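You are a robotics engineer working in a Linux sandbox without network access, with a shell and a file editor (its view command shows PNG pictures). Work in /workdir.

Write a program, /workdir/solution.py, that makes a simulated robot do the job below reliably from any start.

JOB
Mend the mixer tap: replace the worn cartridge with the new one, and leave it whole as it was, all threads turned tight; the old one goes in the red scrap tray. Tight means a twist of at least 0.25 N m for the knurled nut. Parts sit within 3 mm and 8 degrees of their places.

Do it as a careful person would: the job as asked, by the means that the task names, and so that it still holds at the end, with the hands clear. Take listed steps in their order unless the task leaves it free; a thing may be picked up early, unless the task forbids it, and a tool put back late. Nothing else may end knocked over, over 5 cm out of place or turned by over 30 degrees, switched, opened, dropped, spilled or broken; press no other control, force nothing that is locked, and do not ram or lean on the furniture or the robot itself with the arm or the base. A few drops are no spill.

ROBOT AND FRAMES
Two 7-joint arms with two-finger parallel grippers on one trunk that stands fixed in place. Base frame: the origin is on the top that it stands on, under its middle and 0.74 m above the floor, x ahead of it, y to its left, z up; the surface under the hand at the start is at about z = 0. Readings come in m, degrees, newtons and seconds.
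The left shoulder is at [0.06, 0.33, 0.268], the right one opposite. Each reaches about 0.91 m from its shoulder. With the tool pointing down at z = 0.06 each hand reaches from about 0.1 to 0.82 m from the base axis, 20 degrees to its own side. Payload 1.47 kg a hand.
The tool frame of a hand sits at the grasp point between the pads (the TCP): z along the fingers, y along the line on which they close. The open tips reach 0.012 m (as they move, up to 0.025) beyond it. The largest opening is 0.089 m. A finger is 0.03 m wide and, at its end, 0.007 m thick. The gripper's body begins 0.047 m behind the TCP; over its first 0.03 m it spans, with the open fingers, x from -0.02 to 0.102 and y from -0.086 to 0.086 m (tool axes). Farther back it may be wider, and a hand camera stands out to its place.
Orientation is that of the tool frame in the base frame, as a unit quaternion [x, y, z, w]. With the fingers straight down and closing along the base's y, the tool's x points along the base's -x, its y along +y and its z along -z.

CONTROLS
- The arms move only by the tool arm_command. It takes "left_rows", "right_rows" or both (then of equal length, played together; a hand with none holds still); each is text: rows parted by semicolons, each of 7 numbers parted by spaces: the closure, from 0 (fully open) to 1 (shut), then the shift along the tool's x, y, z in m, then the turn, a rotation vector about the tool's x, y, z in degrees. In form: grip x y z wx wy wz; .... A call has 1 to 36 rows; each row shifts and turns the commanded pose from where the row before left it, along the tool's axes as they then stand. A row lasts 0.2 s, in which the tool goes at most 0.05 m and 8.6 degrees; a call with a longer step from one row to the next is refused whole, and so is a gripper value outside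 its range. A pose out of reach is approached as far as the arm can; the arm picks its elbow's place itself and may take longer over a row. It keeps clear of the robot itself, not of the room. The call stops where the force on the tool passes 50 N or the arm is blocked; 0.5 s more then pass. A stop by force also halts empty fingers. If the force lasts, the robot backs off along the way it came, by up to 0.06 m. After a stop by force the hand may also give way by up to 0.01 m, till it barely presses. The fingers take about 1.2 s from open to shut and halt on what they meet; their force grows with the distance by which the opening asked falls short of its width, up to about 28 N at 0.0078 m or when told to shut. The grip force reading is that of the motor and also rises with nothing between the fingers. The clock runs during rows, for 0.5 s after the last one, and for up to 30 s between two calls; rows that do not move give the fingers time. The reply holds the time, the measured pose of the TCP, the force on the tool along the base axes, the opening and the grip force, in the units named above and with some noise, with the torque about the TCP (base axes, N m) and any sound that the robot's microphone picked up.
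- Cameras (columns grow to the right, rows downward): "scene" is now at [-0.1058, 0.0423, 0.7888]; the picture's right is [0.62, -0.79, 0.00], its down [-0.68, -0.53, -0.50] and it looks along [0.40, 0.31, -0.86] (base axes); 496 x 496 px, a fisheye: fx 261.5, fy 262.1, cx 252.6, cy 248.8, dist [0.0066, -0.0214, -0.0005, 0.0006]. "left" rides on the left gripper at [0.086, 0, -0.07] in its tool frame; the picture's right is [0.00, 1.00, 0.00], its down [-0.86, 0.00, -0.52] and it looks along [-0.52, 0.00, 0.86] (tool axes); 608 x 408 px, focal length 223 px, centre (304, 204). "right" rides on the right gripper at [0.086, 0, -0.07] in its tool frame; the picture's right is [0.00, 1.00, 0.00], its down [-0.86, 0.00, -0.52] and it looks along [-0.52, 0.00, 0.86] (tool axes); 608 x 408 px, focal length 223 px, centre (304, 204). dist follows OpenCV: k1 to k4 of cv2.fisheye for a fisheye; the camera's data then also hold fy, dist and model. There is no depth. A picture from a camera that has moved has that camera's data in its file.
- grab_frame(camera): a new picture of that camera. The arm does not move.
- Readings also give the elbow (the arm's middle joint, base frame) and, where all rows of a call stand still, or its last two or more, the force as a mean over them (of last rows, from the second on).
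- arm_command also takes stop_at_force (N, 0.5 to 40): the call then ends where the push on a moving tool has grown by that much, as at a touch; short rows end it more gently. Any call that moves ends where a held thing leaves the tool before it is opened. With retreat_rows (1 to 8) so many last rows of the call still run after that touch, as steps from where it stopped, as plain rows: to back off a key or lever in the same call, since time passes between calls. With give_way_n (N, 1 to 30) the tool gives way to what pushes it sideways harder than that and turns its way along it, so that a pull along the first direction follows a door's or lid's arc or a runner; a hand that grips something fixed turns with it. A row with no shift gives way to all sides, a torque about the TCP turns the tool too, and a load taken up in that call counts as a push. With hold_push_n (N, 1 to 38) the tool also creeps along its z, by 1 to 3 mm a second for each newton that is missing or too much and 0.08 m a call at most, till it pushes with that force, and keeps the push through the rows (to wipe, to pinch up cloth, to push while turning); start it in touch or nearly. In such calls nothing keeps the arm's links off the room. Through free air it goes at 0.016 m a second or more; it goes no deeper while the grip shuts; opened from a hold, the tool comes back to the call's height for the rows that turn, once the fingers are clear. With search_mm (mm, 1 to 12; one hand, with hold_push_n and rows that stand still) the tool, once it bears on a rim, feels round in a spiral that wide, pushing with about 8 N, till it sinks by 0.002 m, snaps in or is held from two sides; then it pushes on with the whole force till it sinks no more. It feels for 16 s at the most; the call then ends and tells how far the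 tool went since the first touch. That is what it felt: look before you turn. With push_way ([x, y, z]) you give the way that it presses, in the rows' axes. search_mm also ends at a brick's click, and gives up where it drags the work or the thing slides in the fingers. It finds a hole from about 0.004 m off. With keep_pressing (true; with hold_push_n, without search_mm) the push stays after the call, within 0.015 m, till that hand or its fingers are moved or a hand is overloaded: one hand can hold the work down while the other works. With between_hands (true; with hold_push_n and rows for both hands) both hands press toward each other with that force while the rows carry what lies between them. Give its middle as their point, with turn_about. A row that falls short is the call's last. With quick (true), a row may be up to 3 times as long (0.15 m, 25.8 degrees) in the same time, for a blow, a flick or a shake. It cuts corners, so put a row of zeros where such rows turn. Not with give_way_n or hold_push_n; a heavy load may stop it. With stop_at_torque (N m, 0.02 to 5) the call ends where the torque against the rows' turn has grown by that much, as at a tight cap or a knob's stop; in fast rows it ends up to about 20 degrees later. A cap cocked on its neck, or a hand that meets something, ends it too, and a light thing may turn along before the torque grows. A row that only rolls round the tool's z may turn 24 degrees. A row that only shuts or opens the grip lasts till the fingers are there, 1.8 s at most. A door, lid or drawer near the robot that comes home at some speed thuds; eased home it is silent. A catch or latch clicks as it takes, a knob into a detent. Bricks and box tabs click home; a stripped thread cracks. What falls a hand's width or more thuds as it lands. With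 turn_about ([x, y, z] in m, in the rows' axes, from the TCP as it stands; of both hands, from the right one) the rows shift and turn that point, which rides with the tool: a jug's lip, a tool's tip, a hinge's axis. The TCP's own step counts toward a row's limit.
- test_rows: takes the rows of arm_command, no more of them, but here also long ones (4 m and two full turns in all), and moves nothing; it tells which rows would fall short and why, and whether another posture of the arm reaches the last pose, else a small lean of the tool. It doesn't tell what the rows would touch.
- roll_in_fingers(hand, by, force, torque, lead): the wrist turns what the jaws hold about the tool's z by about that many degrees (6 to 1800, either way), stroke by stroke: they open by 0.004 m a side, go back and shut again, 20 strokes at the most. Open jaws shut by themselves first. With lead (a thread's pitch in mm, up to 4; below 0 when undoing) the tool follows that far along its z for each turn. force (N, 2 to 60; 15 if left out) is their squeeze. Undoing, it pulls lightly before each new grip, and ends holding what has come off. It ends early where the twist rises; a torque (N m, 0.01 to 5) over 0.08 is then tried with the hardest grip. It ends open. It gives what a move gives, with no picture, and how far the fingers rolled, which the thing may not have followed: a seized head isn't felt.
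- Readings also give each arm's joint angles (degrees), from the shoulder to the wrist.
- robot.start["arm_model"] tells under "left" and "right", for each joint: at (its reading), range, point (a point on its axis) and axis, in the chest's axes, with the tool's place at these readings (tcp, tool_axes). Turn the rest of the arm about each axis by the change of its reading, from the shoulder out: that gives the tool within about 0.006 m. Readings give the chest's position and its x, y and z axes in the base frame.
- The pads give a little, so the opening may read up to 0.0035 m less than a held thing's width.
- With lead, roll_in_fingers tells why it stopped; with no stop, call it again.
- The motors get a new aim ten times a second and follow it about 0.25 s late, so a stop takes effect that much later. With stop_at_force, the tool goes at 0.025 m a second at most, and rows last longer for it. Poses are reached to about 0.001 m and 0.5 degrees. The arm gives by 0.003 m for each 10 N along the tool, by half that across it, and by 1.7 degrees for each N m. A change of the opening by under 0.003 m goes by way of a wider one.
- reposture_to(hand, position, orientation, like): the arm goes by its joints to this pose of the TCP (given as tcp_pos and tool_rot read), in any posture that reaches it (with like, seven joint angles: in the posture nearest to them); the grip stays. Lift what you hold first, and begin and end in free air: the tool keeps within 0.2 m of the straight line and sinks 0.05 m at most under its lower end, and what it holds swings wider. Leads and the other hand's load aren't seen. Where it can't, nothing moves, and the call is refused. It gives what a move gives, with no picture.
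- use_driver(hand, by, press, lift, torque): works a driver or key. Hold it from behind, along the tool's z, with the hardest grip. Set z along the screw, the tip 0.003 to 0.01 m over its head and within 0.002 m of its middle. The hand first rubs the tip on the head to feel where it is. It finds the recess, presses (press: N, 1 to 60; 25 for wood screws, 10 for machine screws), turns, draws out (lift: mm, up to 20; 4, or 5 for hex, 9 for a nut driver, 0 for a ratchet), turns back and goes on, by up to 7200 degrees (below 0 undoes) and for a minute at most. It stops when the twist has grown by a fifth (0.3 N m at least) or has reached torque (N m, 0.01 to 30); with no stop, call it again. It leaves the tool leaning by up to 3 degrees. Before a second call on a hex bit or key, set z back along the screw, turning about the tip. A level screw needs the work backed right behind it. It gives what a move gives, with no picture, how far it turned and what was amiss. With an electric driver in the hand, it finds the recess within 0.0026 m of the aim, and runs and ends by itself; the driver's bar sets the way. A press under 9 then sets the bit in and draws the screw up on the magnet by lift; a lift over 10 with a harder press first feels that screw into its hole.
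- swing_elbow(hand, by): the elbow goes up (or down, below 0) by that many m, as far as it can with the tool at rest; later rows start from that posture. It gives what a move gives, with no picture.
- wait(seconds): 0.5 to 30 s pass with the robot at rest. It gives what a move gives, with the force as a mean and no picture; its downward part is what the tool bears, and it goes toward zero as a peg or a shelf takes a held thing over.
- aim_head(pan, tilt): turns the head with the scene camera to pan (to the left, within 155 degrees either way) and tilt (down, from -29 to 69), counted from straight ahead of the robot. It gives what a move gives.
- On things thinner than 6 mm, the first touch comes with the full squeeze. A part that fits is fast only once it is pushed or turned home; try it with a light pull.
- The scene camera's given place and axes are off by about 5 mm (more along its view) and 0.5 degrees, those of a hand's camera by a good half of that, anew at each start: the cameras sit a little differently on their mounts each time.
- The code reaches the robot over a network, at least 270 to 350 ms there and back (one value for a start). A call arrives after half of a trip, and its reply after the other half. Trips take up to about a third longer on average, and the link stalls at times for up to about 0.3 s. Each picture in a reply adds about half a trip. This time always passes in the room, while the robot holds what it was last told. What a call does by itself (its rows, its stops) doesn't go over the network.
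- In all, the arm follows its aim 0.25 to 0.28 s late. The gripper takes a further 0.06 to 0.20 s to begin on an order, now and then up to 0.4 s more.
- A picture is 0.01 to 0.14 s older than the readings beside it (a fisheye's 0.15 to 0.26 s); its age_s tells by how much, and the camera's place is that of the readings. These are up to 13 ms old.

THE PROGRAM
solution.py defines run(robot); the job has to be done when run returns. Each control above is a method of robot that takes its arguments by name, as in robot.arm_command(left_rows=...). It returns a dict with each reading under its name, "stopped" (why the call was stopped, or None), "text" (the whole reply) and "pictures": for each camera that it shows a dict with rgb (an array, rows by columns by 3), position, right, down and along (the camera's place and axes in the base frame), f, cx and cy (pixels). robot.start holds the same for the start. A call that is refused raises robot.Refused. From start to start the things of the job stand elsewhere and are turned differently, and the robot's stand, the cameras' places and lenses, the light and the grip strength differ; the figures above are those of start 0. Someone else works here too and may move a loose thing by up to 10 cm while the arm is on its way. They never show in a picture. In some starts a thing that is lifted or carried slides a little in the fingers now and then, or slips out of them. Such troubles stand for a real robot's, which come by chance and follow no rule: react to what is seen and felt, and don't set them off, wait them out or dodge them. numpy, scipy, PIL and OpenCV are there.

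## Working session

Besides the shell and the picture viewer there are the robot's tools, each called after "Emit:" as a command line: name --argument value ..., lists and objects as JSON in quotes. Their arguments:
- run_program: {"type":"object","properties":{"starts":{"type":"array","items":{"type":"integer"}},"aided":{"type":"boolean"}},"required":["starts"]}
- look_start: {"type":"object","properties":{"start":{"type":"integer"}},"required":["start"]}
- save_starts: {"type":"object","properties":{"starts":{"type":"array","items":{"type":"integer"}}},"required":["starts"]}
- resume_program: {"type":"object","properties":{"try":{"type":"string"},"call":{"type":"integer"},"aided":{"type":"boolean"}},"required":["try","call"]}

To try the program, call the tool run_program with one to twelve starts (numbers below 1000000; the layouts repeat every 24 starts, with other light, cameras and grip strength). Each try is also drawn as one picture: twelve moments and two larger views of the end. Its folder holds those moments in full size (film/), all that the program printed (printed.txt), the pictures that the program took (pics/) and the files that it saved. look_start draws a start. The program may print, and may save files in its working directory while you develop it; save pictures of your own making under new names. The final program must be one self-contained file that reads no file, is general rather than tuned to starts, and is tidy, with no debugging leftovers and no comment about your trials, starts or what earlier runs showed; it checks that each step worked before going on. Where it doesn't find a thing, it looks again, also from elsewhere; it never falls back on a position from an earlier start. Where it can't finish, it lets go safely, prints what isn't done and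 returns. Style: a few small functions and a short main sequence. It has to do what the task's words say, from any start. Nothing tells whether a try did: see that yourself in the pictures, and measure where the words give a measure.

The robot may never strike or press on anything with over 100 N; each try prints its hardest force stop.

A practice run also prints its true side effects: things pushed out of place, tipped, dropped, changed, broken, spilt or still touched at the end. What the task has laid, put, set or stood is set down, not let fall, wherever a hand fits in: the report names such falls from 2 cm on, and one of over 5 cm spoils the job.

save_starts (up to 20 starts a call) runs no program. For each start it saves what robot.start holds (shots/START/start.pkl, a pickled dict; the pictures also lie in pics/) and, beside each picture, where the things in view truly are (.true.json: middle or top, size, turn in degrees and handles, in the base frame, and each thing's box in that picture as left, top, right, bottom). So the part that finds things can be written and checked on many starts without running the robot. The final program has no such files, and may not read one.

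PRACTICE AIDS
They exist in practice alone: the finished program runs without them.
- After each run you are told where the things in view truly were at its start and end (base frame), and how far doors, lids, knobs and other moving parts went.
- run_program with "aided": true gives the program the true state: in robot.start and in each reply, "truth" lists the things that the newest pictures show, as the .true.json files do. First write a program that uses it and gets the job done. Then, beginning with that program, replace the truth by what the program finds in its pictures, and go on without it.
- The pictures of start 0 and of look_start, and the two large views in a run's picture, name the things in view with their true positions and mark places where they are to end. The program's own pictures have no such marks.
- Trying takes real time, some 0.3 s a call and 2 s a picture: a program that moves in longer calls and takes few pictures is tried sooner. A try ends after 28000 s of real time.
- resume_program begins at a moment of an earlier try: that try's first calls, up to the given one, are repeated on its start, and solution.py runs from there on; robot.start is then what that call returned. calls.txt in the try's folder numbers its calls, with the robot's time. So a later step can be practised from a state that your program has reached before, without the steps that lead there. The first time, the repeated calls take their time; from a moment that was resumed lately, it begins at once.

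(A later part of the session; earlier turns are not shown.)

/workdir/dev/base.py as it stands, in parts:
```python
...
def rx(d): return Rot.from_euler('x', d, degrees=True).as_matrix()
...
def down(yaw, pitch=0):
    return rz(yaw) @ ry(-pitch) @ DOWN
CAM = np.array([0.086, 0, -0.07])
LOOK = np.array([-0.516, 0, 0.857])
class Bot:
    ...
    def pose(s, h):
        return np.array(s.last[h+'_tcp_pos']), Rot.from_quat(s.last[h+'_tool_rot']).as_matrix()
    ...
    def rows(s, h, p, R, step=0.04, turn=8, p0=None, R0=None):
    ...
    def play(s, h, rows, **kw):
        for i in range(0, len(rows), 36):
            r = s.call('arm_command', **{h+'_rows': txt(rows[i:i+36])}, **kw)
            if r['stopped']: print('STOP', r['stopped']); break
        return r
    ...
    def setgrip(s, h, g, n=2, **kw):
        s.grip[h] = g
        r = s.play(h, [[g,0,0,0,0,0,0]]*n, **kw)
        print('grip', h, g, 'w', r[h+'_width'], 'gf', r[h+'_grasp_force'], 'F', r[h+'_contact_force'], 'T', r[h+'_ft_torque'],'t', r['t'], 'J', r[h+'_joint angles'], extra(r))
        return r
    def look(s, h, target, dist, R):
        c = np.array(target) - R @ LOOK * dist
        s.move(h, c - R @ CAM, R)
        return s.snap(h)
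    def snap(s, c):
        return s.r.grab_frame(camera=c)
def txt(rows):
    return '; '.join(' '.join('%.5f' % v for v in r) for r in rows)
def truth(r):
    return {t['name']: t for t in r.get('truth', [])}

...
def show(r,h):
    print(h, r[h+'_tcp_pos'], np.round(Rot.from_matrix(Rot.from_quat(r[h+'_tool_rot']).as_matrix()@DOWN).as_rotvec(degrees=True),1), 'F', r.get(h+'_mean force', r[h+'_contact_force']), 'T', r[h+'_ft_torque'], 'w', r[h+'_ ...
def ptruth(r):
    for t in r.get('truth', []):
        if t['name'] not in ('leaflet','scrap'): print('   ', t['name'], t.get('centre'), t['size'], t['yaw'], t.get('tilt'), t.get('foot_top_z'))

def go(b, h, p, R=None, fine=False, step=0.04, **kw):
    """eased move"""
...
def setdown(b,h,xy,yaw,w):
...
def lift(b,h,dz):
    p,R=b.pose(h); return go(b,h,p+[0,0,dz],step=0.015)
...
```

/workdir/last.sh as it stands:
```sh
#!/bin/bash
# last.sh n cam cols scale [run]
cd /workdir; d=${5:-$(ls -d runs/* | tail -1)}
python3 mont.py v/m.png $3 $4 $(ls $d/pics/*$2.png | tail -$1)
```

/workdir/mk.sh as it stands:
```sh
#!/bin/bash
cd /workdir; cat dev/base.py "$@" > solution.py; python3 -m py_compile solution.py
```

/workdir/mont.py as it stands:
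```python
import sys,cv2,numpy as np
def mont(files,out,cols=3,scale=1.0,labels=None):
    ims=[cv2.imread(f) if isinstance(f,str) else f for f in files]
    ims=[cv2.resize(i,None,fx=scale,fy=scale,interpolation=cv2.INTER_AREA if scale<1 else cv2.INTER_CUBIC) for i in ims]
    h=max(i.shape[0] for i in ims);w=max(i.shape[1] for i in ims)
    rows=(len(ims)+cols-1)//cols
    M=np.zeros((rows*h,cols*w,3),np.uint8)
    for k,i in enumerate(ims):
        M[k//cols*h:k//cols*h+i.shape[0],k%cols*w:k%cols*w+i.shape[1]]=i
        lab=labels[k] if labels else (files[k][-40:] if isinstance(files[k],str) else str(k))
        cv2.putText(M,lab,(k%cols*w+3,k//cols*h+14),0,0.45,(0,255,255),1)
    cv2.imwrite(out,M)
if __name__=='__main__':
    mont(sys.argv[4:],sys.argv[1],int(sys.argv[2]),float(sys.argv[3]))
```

View /workdir/v/m.png

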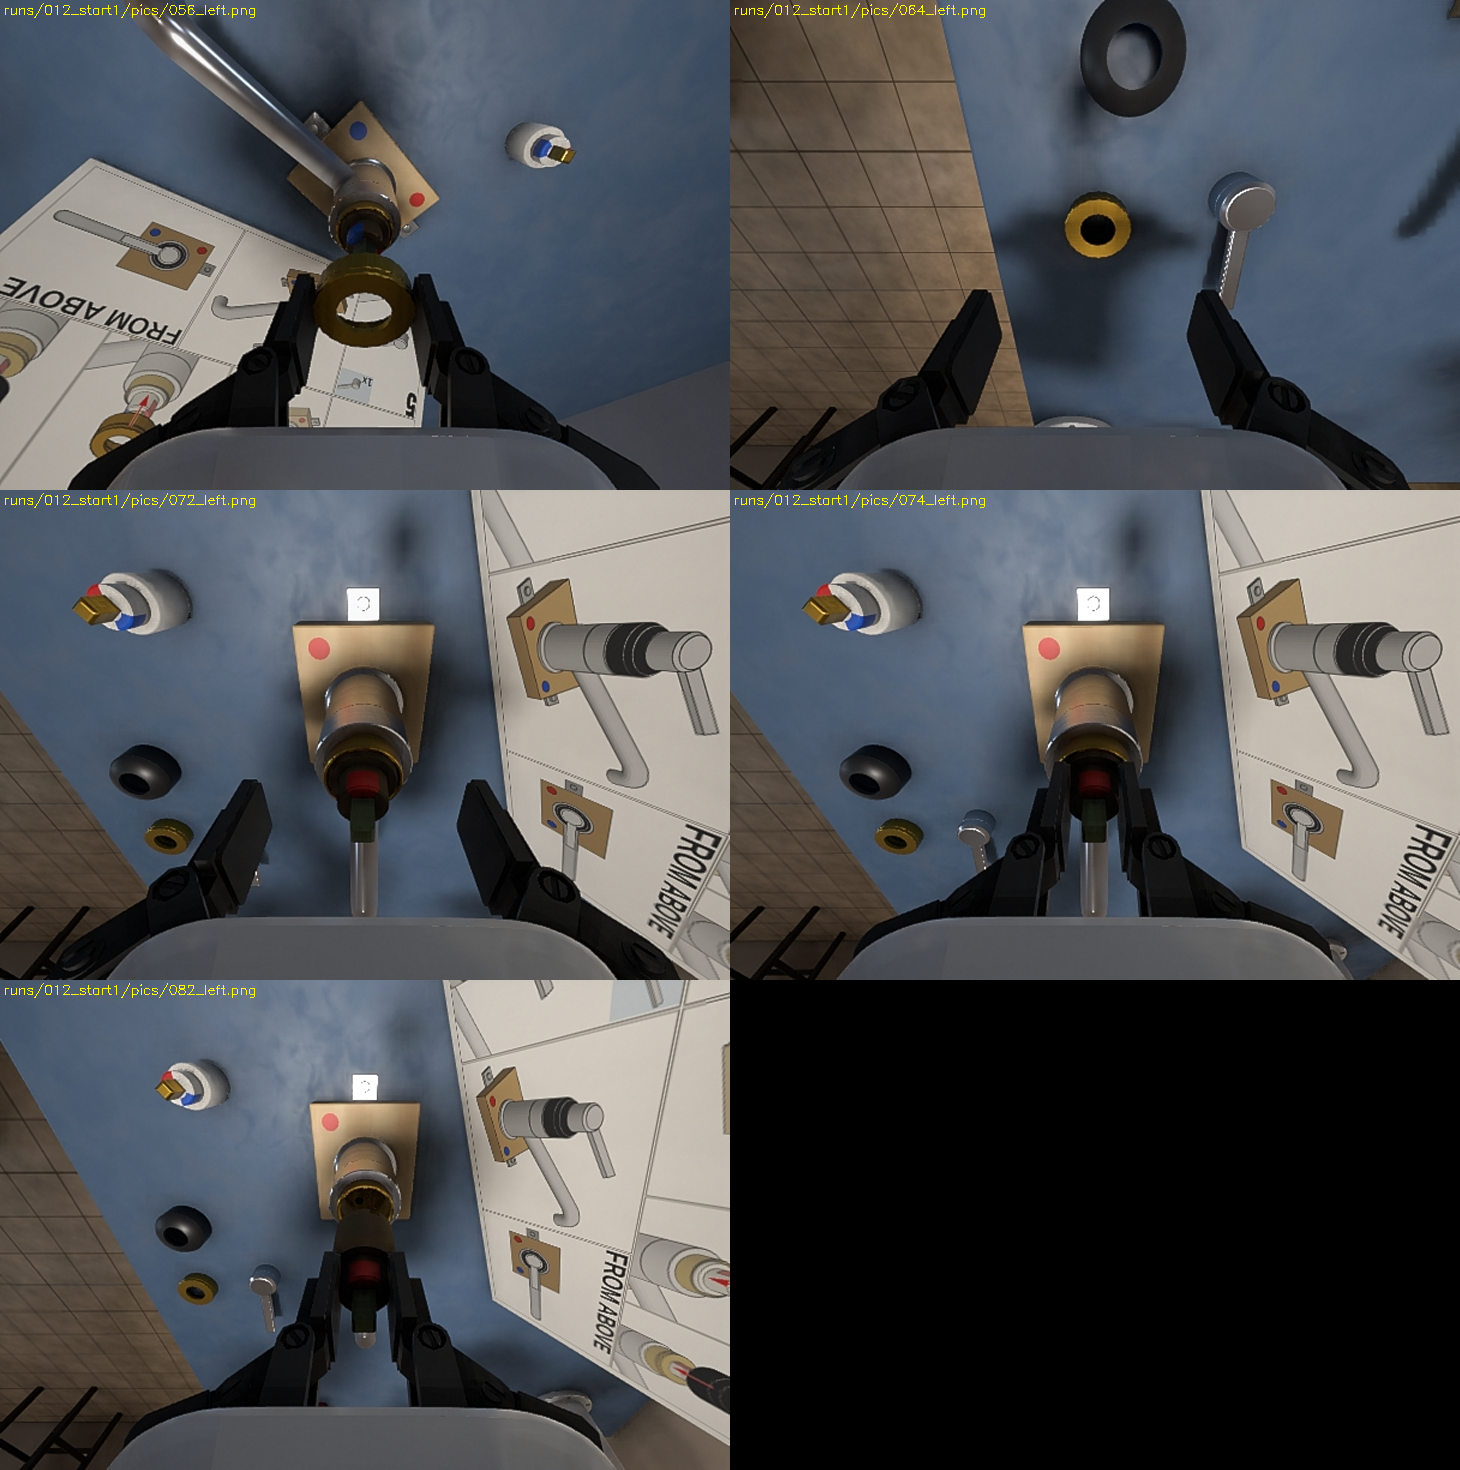

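```bash
cd /workdir; cat >> dev/base.py <<'E'

def roll(g, deg, lead=0.0015, per=24):
    n=int(np.ceil(abs(deg)/per)); return [[g,0,0,-lead*deg/360/n,0,0,-deg/n]]*n
def still(g,n=1): return [[g,0,0,0,0,0,0]]*n
def undo(b,h,T):
    go(b,h,T+[0,0,0.23],down(60)); go(b,h,T+[0,0,0.129],down(60),True)
    for k in range(8):
        if k: b.play(h, still(0.33)+roll(0.33,-200,0))
        r=b.play(h, still(1)+roll(1,200)+still(1,2)); show(r,h)
        if k>=3:
            z=r[h+'_tcp_pos'][2]
            r=b.play(h,[[1,0,0,-0.0015,0,0,0]]*2+still(1,2)); show(r,h)
            if r[h+'_tcp_pos'][2]-z>0.002: break
            b.play(h,[[1,0,0,0.003,0,0,0]])
    b.grip[h]=1
E
cat > dev/e10.py <<'E'
def run(robot):
    b = Bot(robot); h='left'
    T = np.array([0.58,0.065,0])
    go(b,h,[0.45,0.2,0.3],down(90))
    go(b,h,T+[0,0,0.21],down(180)); go(b,h,T+[0,0,0.161],down(180),True)
    b.setgrip(h,1,1); lift(b,h,0.04); setdown(b,h,[0.42,0.2],180,0.027)
    go(b,h,T+[0,0,0.21],down(180)); go(b,h,T+[0,0,0.128],down(180),True)
    b.setgrip(h,1,1); lift(b,h,0.06); setdown(b,h,[0.5,0.28],180,0.027)
    undo(b,h,T)
    lift(b,h,0.06); ptruth(b.snap(h)); go(b,h,T+[0,0,0.21],down(180)); setdown(b,h,[0.4,0.3],180,0.027)
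    go(b,h,T+[0,0,0.21],down(180)); go(b,h,T+[0,0,0.143],down(180),True)
    b.setgrip(h,1,1)
    lift(b,h,0.07)
    go(b,h,[0.42,0.12,0.36],down(180))
    go(b,'right',[0.36,-0.2,0.45],down(0))
    go(b,h,[0.40,0.12,0.40],rx(-70)@down(180))
    p,R=b.pose(h); c=p+R[:,2]*0.065
    Rr=down(90,55)
    print(robot.test_rows(right_rows=txt(b.rows('right',c-Rr@LOOK*0.15-Rr@CAM,Rr,1,400)))['text'])
    b.look('right',c,0.15,Rr)
    go(b,'right',[0.36,-0.25,0.45],down(0))
    go(b,h,[0.42,0.12,0.36],down(180))
    for y in range(0,360,45):
        p0,R0=b.pose(h)
        r=robot.test_rows(left_rows=txt(b.rows(h,[0.02,0.195,0.09],down(y),0.1,400)))
        print(y,r['text'])
    print(r.keys())
E
./mk.sh dev/e10.py
```

```text
(no output)
```

Emit:
run_program --starts '[1]' --aided true

```text
start 1: the program ran to its end; ended at 172 s after 84 calls; force stops 0; side effects: mt worn is still touched; picture: runs/013_start1/film.png
truly, at the start (base frame, m): new cartridge middle [0.654, 0.209, 0.035], turned -145.0 degrees; tap handle middle [0.548, 0.065, 0.15], turned -180.0 degrees; trim dome middle [0.58, 0.065, 0.117], turned 180.0 degrees; scrap top [0.02, 0.195, 0.004], turned 176.0 degrees; leaflet middle [0.606, -0.14, 0.133], turned -160.0 degrees
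truly, at the end (base frame, m): new cartridge middle [0.654, 0.209, 0.035], turned -145.0 degrees; tap handle middle [0.469, 0.279, 0.045], turned 180.0 degrees; knurled nut middle [0.399, 0.3, 0.008], turned -139.0 degrees; trim dome middle [0.5, 0.279, 0.014], turned 180.0 degrees; worn cartridge middle [0.42, 0.12, 0.333], turned -180.0 degrees; scrap top [0.02, 0.195, 0.004], turned 176.0 degrees; leaflet middle [0.606, -0.14, 0.133], turned -160.0 degrees
)
STOP stopped in row 5 (right hand): the arm was blocked (forearm on something outside); the commanded pose is now the measured one
move right [0.3999 0.0149 0.4174] err [ -29.6 -164.8   25.8] rot 79.3 F [0.6, 0.4, 0.4] T [0.0, -0.03, 0.0] w 0.0887 t 163.4 J [42.1, -29.7, -10.5, 112.1, -0.3, 85.1, -166.7] ['the right forearm leant on something, up to 32 N', 'stops so far: 1', 'stopped in row 5 (right hand): the arm was blocked (forearm on something outside); the commanded pose is now the measured one']
go right [ 0.36 -0.25  0.45] err [-0.5  0.1 -1.5] 0.4 F [-1.3, 0.3, -0.6] w 0.0887 t 165.9 J [34.9, -28.5, -12.8, 106.1, -6.2, 101.3, -157.7] ['the right forearm leant on something, up to 35 N', 'stops so far: 1']
go left [0.42 0.12 0.36] err [0.2 0.1 1. ] 0.4 F [0.1, -1.1, -0.4] w 0.0239 t 169.2 J [78.9, -16.6, -41.0, 107.6, -10.9, 84.9, 40.0] ['stops so far: 1']
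0 left hand would fall short: row 4, 5 (row 4: the arm would meet the robot's body; short by 0.055 m and 20.0 degrees; another posture of the arm reaches the last pose)
45 left hand would fall short: row 5 (row 5: joint 2, 4 at its end (1 is at the shoulder); short by 0.013 m and 3.0 degrees; another posture of the arm reaches the last pose)
90 left hand would fall short: row 5 (row 5: joint 2, 4 at its end (1 is at the shoulder); short by 0.008 m and 2.0 degrees; another posture of the arm reaches the last pose)
135 left hand would fall short: row 5 (row 5: joint 2, 4 at its end (1 is at the shoulder); short by 0.013 m and 1.0 degrees; another posture of the arm reaches the last pose)
180 left hand would fall short: row 5 (row 5: joint 2, 4 at its end (1 is at the shoulder); short by 0.013 m and 0.0 degrees; another posture of the arm reaches the last pose)
225 left hand would fall short: row 5 (row 5: joint 4, 7 at its end (1 is at the shoulder); short by 0.038 m and 3.0 degrees; no clear posture reaches the last pose from here; it does with the tool turned by [11.0, 11.0, 0.0] degrees about the base axes)
270 left hand would fall short: row 5 (row 5: the arm would meet the robot's body; short by 0.088 m and 16.0 degrees; no clear posture reaches the last pose from here; it does with the tool turned by [30.0, 0.0, 0.0] degrees about the base axes)
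315 left hand would fall short: row 4, 5 (row 4: the arm would meet the robot's body; short by 0.023 m and 7.0 degrees; another posture of the arm reaches the last pose)
dict_keys(['stopped', 'text', 'left hand would fall short', 'truth', 'pictures'])
```

```bash
cd /workdir; grep -v '^    \|^go\|^move\|^STOP' $(ls -d runs/* | tail -1)/printed.txt | cut -c1-300| head -36;  ./last.sh 1 right 1 2.2
```

```text
grip left 1 w 0.0361 gf 27.1 F [-0.7, 0.5, 1.0] T [0.03, -0.03, -0.01] t 15.4 J [56.3, 29.7, -36.1, 94.1, 19.4, 62.5, 14.5] []
grip left 0.7752808988764045 w 0.02 gf 0.0 F [0.3, 1.2, 2.4] T [0.03, 0.05, -0.04] t 28.7 J [63.0, 10.8, -41.0, 147.1, 16.2, 25.4, 8.1] []
grip left 1 w 0.0544 gf 26.7 F [-0.3, -0.1, 0.5] T [0.03, -0.02, 0.01] t 41.3 J [57.1, 32.5, -36.6, 96.4, 22.1, 58.3, 13.2] []
grip left 0.16404494382022472 w 0.0742 gf 0.0 F [0.0, -0.4, -1.0] T [-0.03, 0.0, -0.02] t 54.9 J [48.7, 22.3, -40.5, 133.2, 27.6, 32.5, -13.5] []
left [0.58, 0.0654, 0.1306] [  0.3   0.3 -99.7] F [1.64, 1.52, 2.22] T [0.04, 0.25, -0.05] w 0.0471 gf 27.1 J7 85.9 t 74.3 None []
left [0.58, 0.0655, 0.1315] [  0.3   0.1 -99.7] F [3.18, 0.64, 0.55] T [0.12, 0.29, 0.06] w 0.0472 gf 27.7 J7 86.4 t 82.2 None []
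left [0.5801, 0.0651, 0.1325] [  0.1   0.1 -99.9] F [-0.29, 0.7, 1.75] T [0.0, 0.05, -0.01] w 0.0476 gf 28.2 J7 86.3 t 89.8 None []
left [0.5803, 0.0657, 0.1328] [  0.3   0.3 -99.5] F [1.93, 2.08, 0.26] T [0.0, 0.02, 0.0] w 0.0476 gf 27.5 J7 86.7 t 96.9 None []
left [0.5803, 0.0656, 0.1328] [  0.4   0.3 -99.5] F [4.96, 1.5, -5.34] T [-0.05, -0.01, 0.06] w 0.0476 gf 27.0 J7 86.7 t 98.6 None []
left [0.5802, 0.0653, 0.134] [  0.3   0.4 -99.8] F [1.81, 1.41, -0.25] T [0.02, 0.0, -0.05] w 0.0476 gf 27.5 J7 86.6 t 106.8 None []
left [0.5801, 0.0652, 0.134] [  0.3   0.4 -99.8] F [6.9, -0.75, -6.51] T [-0.02, 0.01, 0.01] w 0.0476 gf 27.0 J7 86.6 t 108.4 None []
left [0.5801, 0.0646, 0.1346] [  0.3   0.1 -99.8] F [-0.17, 0.82, 0.17] T [0.0, 0.01, 0.02] w 0.0476 gf 27.1 J7 86.9 t 116.4 None []
left [0.5797, 0.0646, 0.1376] [  0.3   0.1 -99.8] F [0.53, 0.43, -0.33] T [0.03, 0.0, -0.01] w 0.0476 gf 26.7 J7 87.0 t 118.0 None []
grip left 0.24044943820224707 w 0.0675 gf 0.1 F [-0.5, -0.7, 0.5] T [-0.02, -0.01, 0.02] t 135.1 J [74.9, 5.7, -67.2, 155.4, 13.1, 22.9, -4.2] []
grip left 1 w 0.0239 gf 28.1 F [-0.8, 0.0, 0.1] T [0.0, 0.0, 0.04] t 150.7 J [61.5, 33.5, -42.9, 95.1, 25.4, 61.6, 10.9] []
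right hand would fall short: row 1 (row 1: joint 2, 7 at its end (1 is at the shoulder); short by 0.004 m and 2.0 degrees; another posture of the arm reaches the last pose)
0 left hand would fall short: row 4, 5 (row 4: the arm would meet the robot's body; short by 0.055 m and 20.0 degrees; another posture of the arm reaches the last pose)
45 left hand would fall short: row 5 (row 5: joint 2, 4 at its end (1 is at the shoulder); short by 0.013 m and 3.0 degrees; another posture of the arm reaches the last pose)
90 left hand would fall short: row 5 (row 5: joint 2, 4 at its end (1 is at the shoulder); short by 0.008 m and 2.0 degrees; another posture of the arm reaches the last pose)
135 left hand would fall short: row 5 (row 5: joint 2, 4 at its end (1 is at the shoulder); short by 0.013 m and 1.0 degrees; another posture of the arm reaches the last pose)
180 left hand would fall short: row 5 (row 5: joint 2, 4 at its end (1 is at the shoulder); short by 0.013 m and 0.0 degrees; another posture of the arm reaches the last pose)
225 left hand would fall short: row 5 (row 5: joint 4, 7 at its end (1 is at the shoulder); short by 0.038 m and 3.0 degrees; no clear posture reaches the last pose from here; it does with the tool turned by [11.0, 11.0, 0.0] degrees about the base axes)
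270 left hand would fall short: row 5 (row 5: the arm would meet the robot's body; short by 0.088 m and 16.0 degrees; no clear posture reaches the last pose from here; it does with the tool turned by [30.0, 0.0, 0.0] degrees about the base axes)
315 left hand would fall short: row 4, 5 (row 4: the arm would meet the robot's body; short by 0.023 m and 7.0 degrees; another posture of the arm reaches the last pose)
dict_keys(['stopped', 'text', 'left hand would fall short', 'truth', 'pictures'])
```

View /workdir/v/m.png

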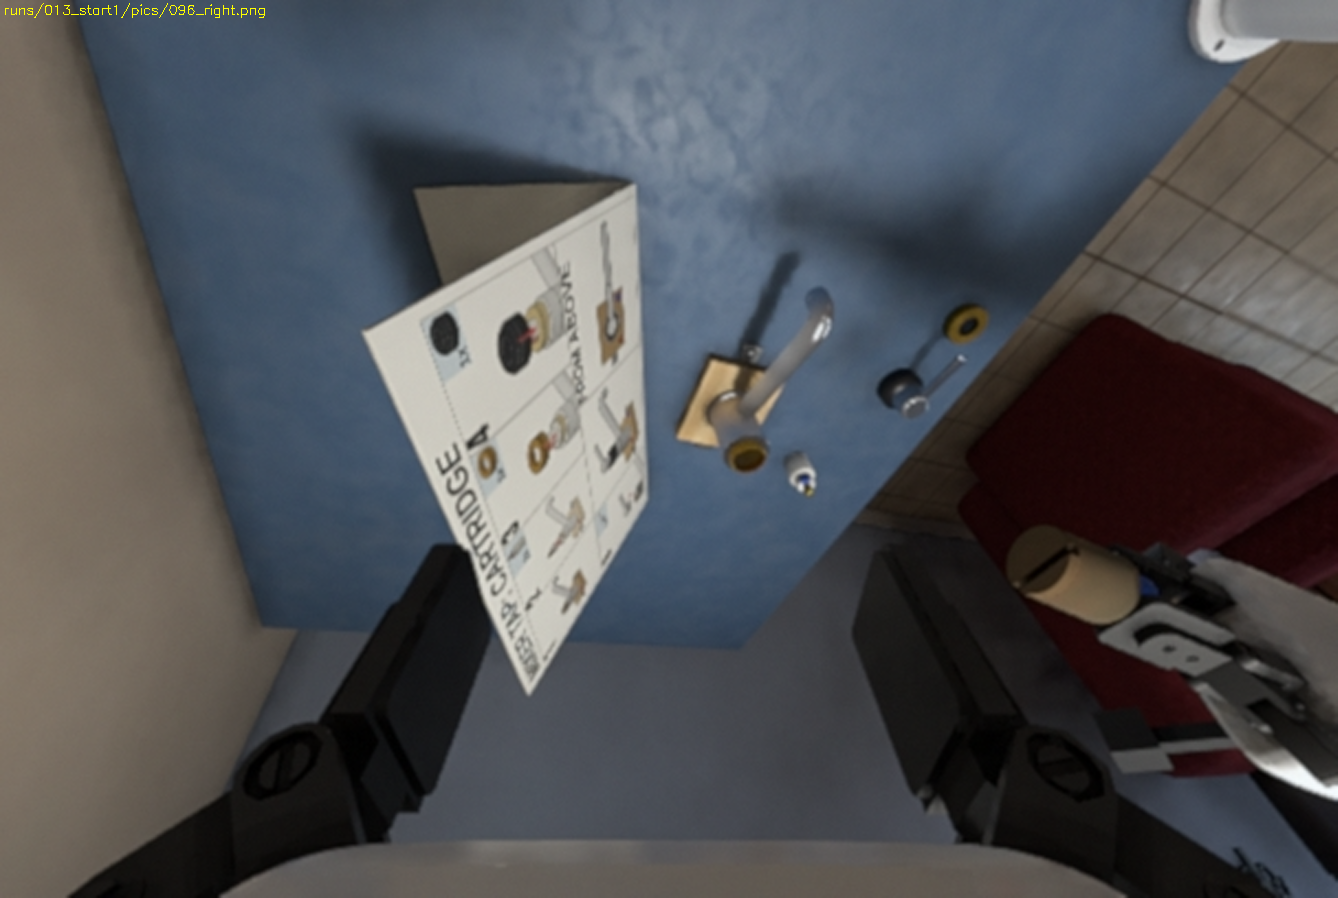

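```bash
cd /workdir; d=runs/013_start1; head -22 $d/printed.txt | cut -c1-230; grep -n "right" $d/printed.txt | cut -c1-250 | head; python3 mont.py v/m.png 4 0.75 $d/film/*.png
```

```text
go left [0.45 0.2  0.3 ] err [-0.3  0.6 -0.2] 0.3 F [0.3, -1.1, 0.6] w 0.089 t 3.6 J [59.4, -16.6, -35.9, 118.7, -10.2, 75.4, -62.6] []
go left [0.58  0.065 0.21 ] err [-0.2 -0.8  0.4] 0.3 F [-0.3, 0.3, -0.2] w 0.089 t 7.2 J [57.2, 27.4, -38.0, 89.5, 17.7, 69.2, 15.8] []
go left [0.58  0.065 0.161] err [-0.1 -0.8  0.6] 0.4 F [0.7, -0.1, -0.1] w 0.089 t 12.8 J [56.3, 29.7, -36.1, 94.1, 19.4, 62.5, 14.5] []
grip left 1 w 0.0361 gf 27.1 F [-0.7, 0.5, 1.0] T [0.03, -0.03, -0.01] t 15.4 J [56.3, 29.7, -36.1, 94.1, 19.4, 62.5, 14.5] []
STOP stopped in row 6 (left hand): the held thing left the tool; the commanded pose is now the measured one
go left [0.5799 0.0645 0.2016] err [ 0.8  0.8 -0.2] 0.0 F [0.3, 0.6, 0.5] w 0.0 t 17.7 J [56.0, 27.5, -36.6, 90.3, 17.4, 67.9, 15.7] ['stopped in row 6 (left hand): the held thing left the tool; the commanded pose is now the measu
go left [0.5807 0.0653 0.23  ] err [ 0.3  0.3 -0.4] 0.0 F [-0.2, -0.1, -0.3] w 0.0 t 19.4 J [55.7, 26.3, -36.7, 87.2, 16.3, 71.8, 16.5] []
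go left [0.42 0.2  0.23] err [-0.6  0.4  0.1] 0.3 F [0.2, 0.5, 0.0] w 0.0 t 21.9 J [60.7, -21.4, -37.1, 133.5, -14.0, 64.5, 31.5] []
go left [0.42  0.2   0.047] err [ 0.7 -0.6  0.3] 0.1 F [-0.1, -0.3, 0.0] w 0.0 t 24.3 J [61.6, 5.7, -40.9, 146.7, 8.0, 29.2, 13.6] []
STOP stopped in row 10 (left hand): the force on the tool changed by as much as was asked; the commanded pose now lies on the row's line, as far along as the tool got
move left [0.42  0.2   0.017] err [-0.4  1.7  7.5] rot 0.4 F [-0.8, 0.0, 1.0] T [0.03, 0.05, -0.01] w 0.0 t 27.2 J [63.0, 10.9, -40.9, 147.2, 16.4, 25.3, 8.0] ["stopped in row 10 (left hand): the force on the tool changed by as mu
grip left 0.7752808988764045 w 0.02 gf 0.0 F [0.3, 1.2, 2.4] T [0.03, 0.05, -0.04] t 28.7 J [63.0, 10.8, -41.0, 147.1, 16.2, 25.4, 8.1] []
go left [0.42  0.2   0.107] err [-0.4 -1.1 -0.9] 0.2 F [0.3, 0.6, 0.0] w 0.0886 t 30.5 J [65.1, -7.1, -45.2, 144.7, -7.9, 40.6, 26.2] []
    new cartridge [0.654, 0.209, 0.035] [0.035, 0.035, 0.069] -145.0 0 [0.0, 0.069]
    tap handle [0.546, 0.065, 0.152] [0.099, 0.036, 0.034] 180.0 14 [0.123, 0.18]
    trim dome [0.58, 0.065, 0.117] [0.054, 0.054, 0.028] 180.0 0 [0.103, 0.131]
    red scrap tray [0.02, 0.195, 0.015] [0.13, 0.1, 0.03] 176.0 0 [0.0, 0.03]
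go left [0.42 0.2  0.23] err [ 0.  -0.6 -0.1] 0.0 F [-0.9, -0.1, 0.3] w 0.0886 t 33.1 J [62.8, -21.7, -38.7, 133.3, -14.9, 64.7, 32.8] []
go left [0.58  0.065 0.21 ] err [-1.3 -1.  -0.7] 0.3 F [0.3, 0.5, -0.8] w 0.0886 t 35.5 J [58.8, 28.0, -40.1, 89.5, 18.7, 69.5, 15.6] []
go left [0.58  0.065 0.128] err [ 0.3  0.1 -0.1] 0.3 F [0.3, 0.3, -0.3] w 0.0886 t 38.9 J [57.1, 32.6, -36.6, 96.4, 22.1, 58.4, 13.2] []
grip left 1 w 0.0544 gf 26.7 F [-0.3, -0.1, 0.5] T [0.03, -0.02, 0.01] t 41.3 J [57.1, 32.5, -36.6, 96.4, 22.1, 58.3, 13.2] []
go left [0.5804 0.065  0.188 ] err [-0.4  1.  -0.2] 0.1 F [1.1, 0.5, -1.5] w 0.0544 t 43.5 J [58.8, 28.9, -39.8, 92.0, 19.7, 66.2, 14.6] ['heard: pop']
70:go right [ 0.36 -0.2   0.45] err [-0.5  0.3  0.9] 0.0 F [-0.5, -0.4, 0.2] w 0.0887 t 158.1 J [36.6, -24.4, -8.9, 103.1, -3.7, 101.0, -152.2] []
72:right hand would fall short: row 1 (row 1: joint 2, 7 at its end (1 is at the shoulder); short by 0.004 m and 2.0 degrees; another posture of the arm reaches the last pose)
73:STOP stopped in row 5 (right hand): the arm was blocked (forearm on something outside); the commanded pose is now the measured one
74:move right [0.3999 0.0149 0.4174] err [ -29.6 -164.8   25.8] rot 79.3 F [0.6, 0.4, 0.4] T [0.0, -0.03, 0.0] w 0.0887 t 163.4 J [42.1, -29.7, -10.5, 112.1, -0.3, 85.1, -166.7] ['the right forearm leant on something, up to 32 N', 'stops so far: 1', 
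75:go right [ 0.36 -0.25  0.45] err [-0.5  0.1 -1.5] 0.4 F [-1.3, 0.3, -0.6] w 0.0887 t 165.9 J [34.9, -28.5, -12.8, 106.1, -6.2, 101.3, -157.7] ['the right forearm leant on something, up to 35 N', 'stops so far: 1']
```

View /workdir/v/m.png

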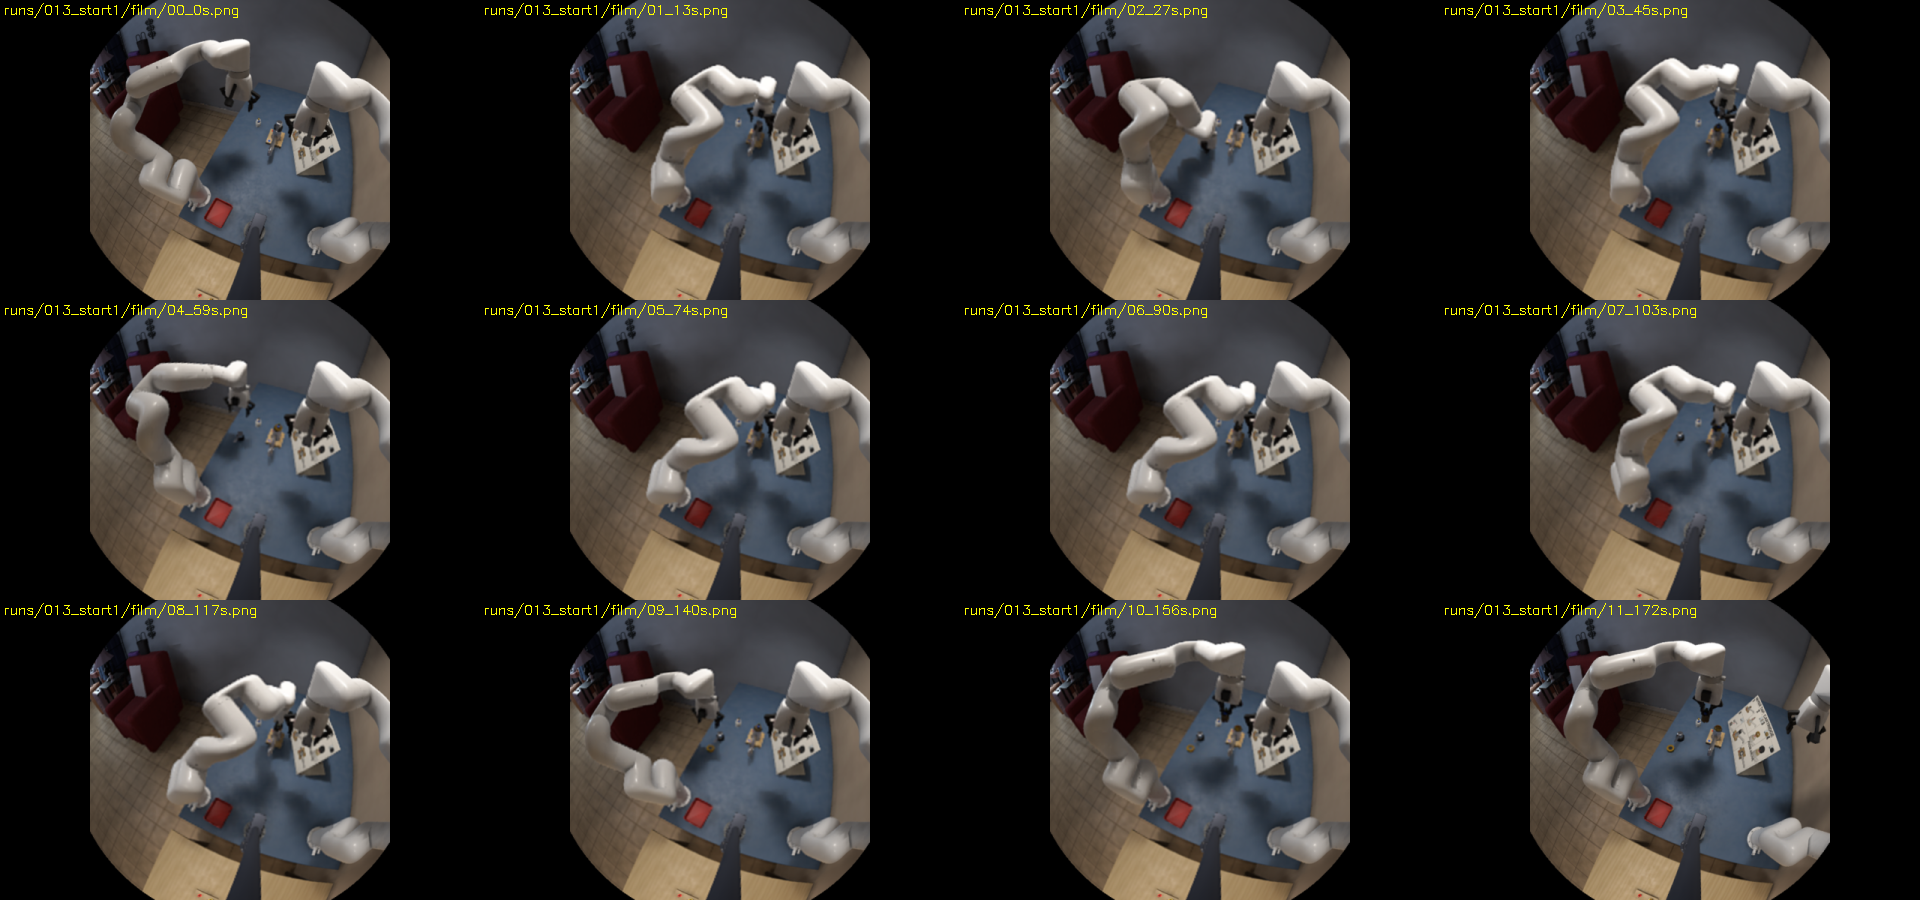

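```bash
cd /workdir; cat >> dev/base.py <<'E'

def tru(b,h,name):
    return truth(b.snap(h))[name]
def press(b,h,dz,f,step=0.002):
    n=int(np.ceil(dz/step))
    r=b.play(h,[[b.grip[h],0,0,dz/n,0,0,0]]*n,stop_at_force=f); show(r,h); return r
def take(b,h,p,yaw,w,dz):
    for k in range(3):
        b.grip[h]=0
        go(b,h,[p[0],p[1],max(p[2]+0.06,b.pose(h)[0][2])],down(yaw)); go(b,h,p,down(yaw),True)
        b.setgrip(h,1,1); r=lift(b,h,dz)
        if abs(r[h+'_width']-w)<0.004: return
        print('LOST'); ptruth(b.snap(h))
    raise SystemExit
def put(b,h,xy,yaw,z):
    go(b,h,[*xy,0.22],down(yaw))
    go(b,h,[*xy,z+0.008])
    press(b,h,0.02,3,0.003)
    b.setgrip(h,max(0,1-(b.last[h+'_width']+0.02)/0.089),1)
    b.grip[h]=0
    go(b,h,[*xy,0.21])
E
cat > dev/e11.py <<'E'
def run(robot):
    b = Bot(robot); h='left'
    T = np.array([0.58,0.065,0])
    go(b,h,[0.45,0.2,0.3],down(90)); go(b,h,T+[0,0,0.22],down(180))
    take(b,h,T+[0,0,0.159],180,0.036,0.05); put(b,h,[0.42,0.17],180,0.027)
    take(b,h,T+[0,0,0.128],180,0.054,0.07); put(b,h,[0.5,0.25],180,0.025)
    undo(b,h,T)
    lift(b,h,0.07); go(b,h,T+[0,0,0.21],down(180)); put(b,h,[0.4,0.27],180,0.025)
    take(b,h,T+[0,0,0.143],180,0.024,0.07); put(b,h,[0.3,0.2],180,0.063)
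    # pictures of the seat and the new cartridge
    go(b,h,T+[0,0,0.24],down(180))
    for yaw in (180,90):
        R=down(yaw,-31); c=T+[0,0,0.1]
        go(b,h,c-R@LOOK*0.135-R@CAM,R); b.snap(h)
    go(b,h,T+[0,0,0.22],down(180))
    N=np.array([0.654,0.209,0])
    go(b,h,N+[0,0,0.22],down(215))
    for yaw in (215,125,170):
        go(b,h,N+[0,0,0.1],down(yaw)); b.snap(h)
        go(b,h,N+[0,0,0.063],down(yaw)); b.snap(h)
    R=down(215,-31); c=N+[0,0,0.04]
    go(b,h,c-R@LOOK*0.135-R@CAM,R); b.snap(h)
    go(b,h,N+[0,0,0.12],down(215))
    take(b,h,N+[0,0,0.063],215,0.024,0.15)
    go(b,h,T+[0,0,0.21],down(180)); ptruth(b.snap(h))
    print('MARK')
    for off,dy in (([0,0],0),([0.001,0],0),([0.002,0],0),([0,0.003],0),([0,0],6),([0,0],15),([0,0],0)):
        print('TRY',off,dy)
        go(b,h,T+[*off,0.186],down(180+dy),True)
        press(b,h,0.046,6)
        t=tru(b,h,'new cartridge'); print(t)
        if dy==0 and off==[0,0]: last=1
        go(b,h,T+[*off,0.186],step=0.01)
E
./mk.sh dev/e11.py
```

```text
(no output)
```

Emit:
run_program --starts '[1]' --aided true

```text
start 1: the program ran to its end; ended at 287 s after 142 calls; force stops 0; side effects: mt new is still touched; picture: runs/014_start1/film.png
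truly, at the start (base frame, m): new cartridge middle [0.654, 0.209, 0.035], turned -145.0 degrees; tap handle middle [0.548, 0.065, 0.15], turned -180.0 degrees; trim dome middle [0.58, 0.065, 0.117], turned 180.0 degrees; scrap top [0.02, 0.195, 0.004], turned 176.0 degrees; leaflet middle [0.606, -0.14, 0.133], turned -160.0 degrees
truly, at the end (base frame, m): new cartridge middle [0.581, 0.066, 0.158], turned -179.0 degrees; tap handle middle [0.39, 0.169, 0.017], turned -180.0 degrees; knurled nut middle [0.401, 0.271, 0.008], turned -145.0 degrees; trim dome middle [0.5, 0.249, 0.014], turned -180.0 degrees; worn cartridge middle [0.299, 0.198, 0.035], turned 174.0 degrees; scrap top [0.02, 0.195, 0.004], turned 176.0 degrees; leaflet middle [0.606, -0.14, 0.133], turned -160.0 degrees
l changed by as much as was asked; the commanded pose now lies on the row's line, as far along as the tool got"]
{'name': 'new cartridge', 'centre': [0.58, 0.065, 0.118], 'size': [0.035, 0.035, 0.069], 'yaw': -174.0, 'tilt': 0, 'foot_top_z': [0.083, 0.152]}
go left [0.58  0.065 0.186] err [0.  0.1 1.1] 0.1 F [-0.5, -0.1, -0.9] w 0.0239 t 262.1 J [38.4, 24.4, -13.8, 92.3, 6.3, 64.2, 28.8] []
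TRY [0, 0] 15
go left [0.58  0.065 0.186] err [0.1 0.3 0.1] 0.1 F [0.6, -1.0, -1.2] w 0.0239 t 267.9 J [39.3, 24.5, -15.0, 92.4, 6.9, 64.0, 37.5] []
STOP stopped in row 8 (left hand): the force on the tool changed by as much as was asked; the commanded pose now lies on the row's line, as far along as the tool got
left [0.5802, 0.0649, 0.1754] [  -0.2   -0.  -165.1] F [-1.3, 0.1, -0.6] T [0.0, 0.03, -0.01] w 0.0239 gf 27.8 J7 37.5 t 270.3 stopped in row 8 (left hand): the force on the tool changed by as much as was asked; the commanded pose now lies on the row's line, as far along as the tool got ["stopped in row 8 (left hand): the force on the tool changed by as much as was asked; the commanded pose now lies on the row's line, as far along as the tool got"]
{'name': 'new cartridge', 'centre': [0.581, 0.065, 0.147], 'size': [0.035, 0.035, 0.069], 'yaw': -165.0, 'tilt': 0, 'foot_top_z': [0.113, 0.182]}
go left [0.58  0.065 0.186] err [ 0.5 -0.5  0.6] 0.2 F [-0.6, 0.7, -0.9] w 0.0239 t 272.4 J [39.2, 24.5, -14.8, 92.2, 6.8, 64.1, 37.6] []
TRY [0, 0] 0
go left [0.58  0.065 0.186] err [-0.4 -0.1 -0.4] 0.2 F [-0.1, -0.4, -1.1] w 0.0239 t 278.1 J [37.2, 24.3, -12.3, 92.4, 5.5, 64.0, 23.4] []
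STOP stopped in row 23 (left hand): the force on the tool changed by as much as was asked; the commanded pose now lies on the row's line, as far along as the tool got
left [0.5798, 0.065, 0.1428] [   0.4    0.5 -179.7] F [0.0, -0.7, 0.4] T [-0.04, 0.03, -0.02] w 0.0239 gf 28.0 J7 23.8 t 283.8 stopped in row 23 (left hand): the force on the tool changed by as much as was asked; the commanded pose now lies on the row's line, as far along as the tool got ["stopped in row 23 (left hand): the force on the tool changed by as much as was asked; the commanded pose now lies on the row's line, as far along as the tool got"]
{'name': 'new cartridge', 'centre': [0.581, 0.065, 0.115], 'size': [0.035, 0.035, 0.069], 'yaw': -179.0, 'tilt': 0, 'foot_top_z': [0.08, 0.149]}
go left [0.58  0.065 0.186] err [0.4 0.7 0.6] 0.1 F [-0.2, 0.3, -0.5] w 0.0239 t 286.6 J [37.0, 24.1, -12.0, 92.6, 5.0, 63.8, 24.2] []
```

```bash
cd /workdir; d=$(ls -d runs/* | tail -1); grep -c LOST $d/printed.txt; sed -n '/MARK/,$p' $d/printed.txt | grep -v '^STOP' | cut -c1-190;  python3 - <<E
import glob,cv2
from mont import mont
f=sorted(glob.glob('$d/pics/*left.png'))[1:]
print(f)
mont([cv2.imread(x)[90:330,184:424] for x in f[:12]],'v/m.png',4,2,[x[-12:] for x in f])
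E
```

```text
0
MARK
TRY [0, 0] 0
go left [0.58  0.065 0.186] err [ 0.1 -1.2 -0.3] 0.3 F [0.1, 0.8, -0.5] w 0.0239 t 206.6 J [39.8, 24.7, -15.4, 92.1, 6.8, 64.2, 22.8] []
left [0.5801, 0.0647, 0.1431] [  -0.     0.5 -180. ] F [-0.2, 0.2, 0.7] T [-0.02, 0.04, 0.02] w 0.0239 gf 27.3 J7 22.3 t 212.4 stopped in row 23 (left hand): the force on the tool changed by
{'name': 'new cartridge', 'centre': [0.58, 0.065, 0.115], 'size': [0.035, 0.035, 0.069], 'yaw': -180.0, 'tilt': 0, 'foot_top_z': [0.08, 0.149]}
go left [0.58  0.065 0.186] err [ 1.  -0.9 -0.1] 0.0 F [-0.4, -0.8, -1.3] w 0.0239 t 215.3 J [39.2, 24.8, -14.8, 91.9, 6.5, 64.2, 22.9] []
TRY [0.001, 0] 0
go left [0.581 0.065 0.186] err [-0.4  0.3 -0.4] 0.3 F [-0.1, -0.1, -0.9] w 0.0239 t 220.5 J [39.0, 24.3, -14.7, 92.6, 6.8, 63.6, 22.6] []
left [0.5803, 0.0651, 0.1754] [   0.2   -0.2 -180. ] F [0.1, 0.7, 0.0] T [0.0, 0.08, 0.03] w 0.0239 gf 27.8 J7 22.5 t 223.0 stopped in row 8 (left hand): the force on the tool changed by as 
{'name': 'new cartridge', 'centre': [0.581, 0.065, 0.147], 'size': [0.035, 0.035, 0.069], 'yaw': -180.0, 'tilt': 0, 'foot_top_z': [0.113, 0.182]}
go left [0.581 0.065 0.186] err [1.8 0.4 0.9] 0.3 F [-1.0, 0.2, -1.4] w 0.0239 t 225.2 J [38.9, 24.9, -14.6, 91.6, 6.5, 64.4, 22.7] []
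TRY [0.002, 0] 0
go left [0.582 0.065 0.186] err [ 0.4 -0.8  0. ] 0.3 F [0.6, 0.6, -0.5] w 0.0239 t 230.4 J [38.9, 25.0, -14.5, 91.6, 6.5, 64.3, 22.9] []
left [0.581, 0.0647, 0.1763] [  0.2  -0.2 179.9] F [-1.7, 0.0, 0.7] T [0.02, 0.07, 0.01] w 0.0239 gf 27.6 J7 22.6 t 232.8 stopped in row 8 (left hand): the force on the tool changed by as mu
{'name': 'new cartridge', 'centre': [0.582, 0.065, 0.148], 'size': [0.035, 0.035, 0.069], 'yaw': -180.0, 'tilt': 0, 'foot_top_z': [0.113, 0.183]}
go left [0.582 0.065 0.186] err [1.4 0.7 0.5] 0.1 F [0.4, 0.6, -1.5] w 0.0239 t 235.0 J [38.5, 25.0, -14.3, 91.4, 6.6, 64.4, 22.5] []
TRY [0, 0.003] 0
go left [0.58  0.068 0.186] err [-0.4 -0.3  1.5] 0.2 F [0.6, 0.3, 0.2] w 0.0239 t 240.2 J [38.6, 24.1, -14.3, 92.7, 6.4, 64.1, 22.6] []
left [0.5795, 0.0657, 0.143] [ -0.2   0.2 179.8] F [-0.6, -2.0, 4.2] T [-0.01, -0.01, 0.02] w 0.0239 gf 27.2 J7 22.1 t 245.7 None []
{'name': 'new cartridge', 'centre': [0.58, 0.066, 0.115], 'size': [0.035, 0.035, 0.069], 'yaw': -180.0, 'tilt': 0, 'foot_top_z': [0.08, 0.149]}
go left [0.58  0.068 0.186] err [ 0.9  2.7 -2.5] 0.3 F [0.6, -0.5, -0.6] w 0.0239 t 248.4 J [37.9, 24.2, -13.8, 93.0, 6.2, 63.6, 22.4] []
TRY [0, 0] 6
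go left [0.58  0.065 0.186] err [0.1 0.2 0.1] 0.2 F [0.2, 0.6, -0.1] w 0.0239 t 253.9 J [38.8, 24.4, -14.4, 92.3, 6.6, 64.1, 28.6] []
left [0.58, 0.0654, 0.146] [  -0.2   -0.  -174.2] F [-0.3, 0.5, 0.0] T [-0.02, 0.04, -0.03] w 0.0239 gf 27.8 J7 28.1 t 259.3 stopped in row 23 (left hand): the force on the tool changed by a
{'name': 'new cartridge', 'centre': [0.58, 0.065, 0.118], 'size': [0.035, 0.035, 0.069], 'yaw': -174.0, 'tilt': 0, 'foot_top_z': [0.083, 0.152]}
go left [0.58  0.065 0.186] err [0.  0.1 1.1] 0.1 F [-0.5, -0.1, -0.9] w 0.0239 t 262.1 J [38.4, 24.4, -13.8, 92.3, 6.3, 64.2, 28.8] []
TRY [0, 0] 15
go left [0.58  0.065 0.186] err [0.1 0.3 0.1] 0.1 F [0.6, -1.0, -1.2] w 0.0239 t 267.9 J [39.3, 24.5, -15.0, 92.4, 6.9, 64.0, 37.5] []
left [0.5802, 0.0649, 0.1754] [  -0.2   -0.  -165.1] F [-1.3, 0.1, -0.6] T [0.0, 0.03, -0.01] w 0.0239 gf 27.8 J7 37.5 t 270.3 stopped in row 8 (left hand): the force on the tool changed by 
{'name': 'new cartridge', 'centre': [0.581, 0.065, 0.147], 'size': [0.035, 0.035, 0.069], 'yaw': -165.0, 'tilt': 0, 'foot_top_z': [0.113, 0.182]}
go left [0.58  0.065 0.186] err [ 0.5 -0.5  0.6] 0.2 F [-0.6, 0.7, -0.9] w 0.0239 t 272.4 J [39.2, 24.5, -14.8, 92.2, 6.8, 64.1, 37.6] []
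TRY [0, 0] 0
go left [0.58  0.065 0.186] err [-0.4 -0.1 -0.4] 0.2 F [-0.1, -0.4, -1.1] w 0.0239 t 278.1 J [37.2, 24.3, -12.3, 92.4, 5.5, 64.0, 23.4] []
left [0.5798, 0.065, 0.1428] [   0.4    0.5 -179.7] F [0.0, -0.7, 0.4] T [-0.04, 0.03, -0.02] w 0.0239 gf 28.0 J7 23.8 t 283.8 stopped in row 23 (left hand): the force on the tool changed by
{'name': 'new cartridge', 'centre': [0.581, 0.065, 0.115], 'size': [0.035, 0.035, 0.069], 'yaw': -179.0, 'tilt': 0, 'foot_top_z': [0.08, 0.149]}
go left [0.58  0.065 0.186] err [0.4 0.7 0.6] 0.1 F [-0.2, 0.3, -0.5] w 0.0239 t 286.6 J [37.0, 24.1, -12.0, 92.6, 5.0, 63.8, 24.2] []
['runs/014_start1/pics/086_left.png', 'runs/014_start1/pics/089_left.png', 'runs/014_start1/pics/094_left.png', 'runs/014_start1/pics/096_left.png', 'runs/014_start1/pics/098_left.png', 'runs/014_start1/pics/100_left.png', 'runs/014_start1/pics/103_left.png', 'runs/014_start1/pics/105_left.png', 'runs/014_start1/pics/107_left.png', 'runs/014_start1/pics/119_left.png', 'runs/014_start1/pics/126_left.png', 'runs/014_start1/pics/133_left.png', 'runs/014_start1/pics/141_left.png', 'runs/014_start1/pics/149_left.png', 'runs/014_start1/pics/157_left.png', 'runs/014_start1/pics/165_left.png', 'runs/014_start1/pics/173_left.png']
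```

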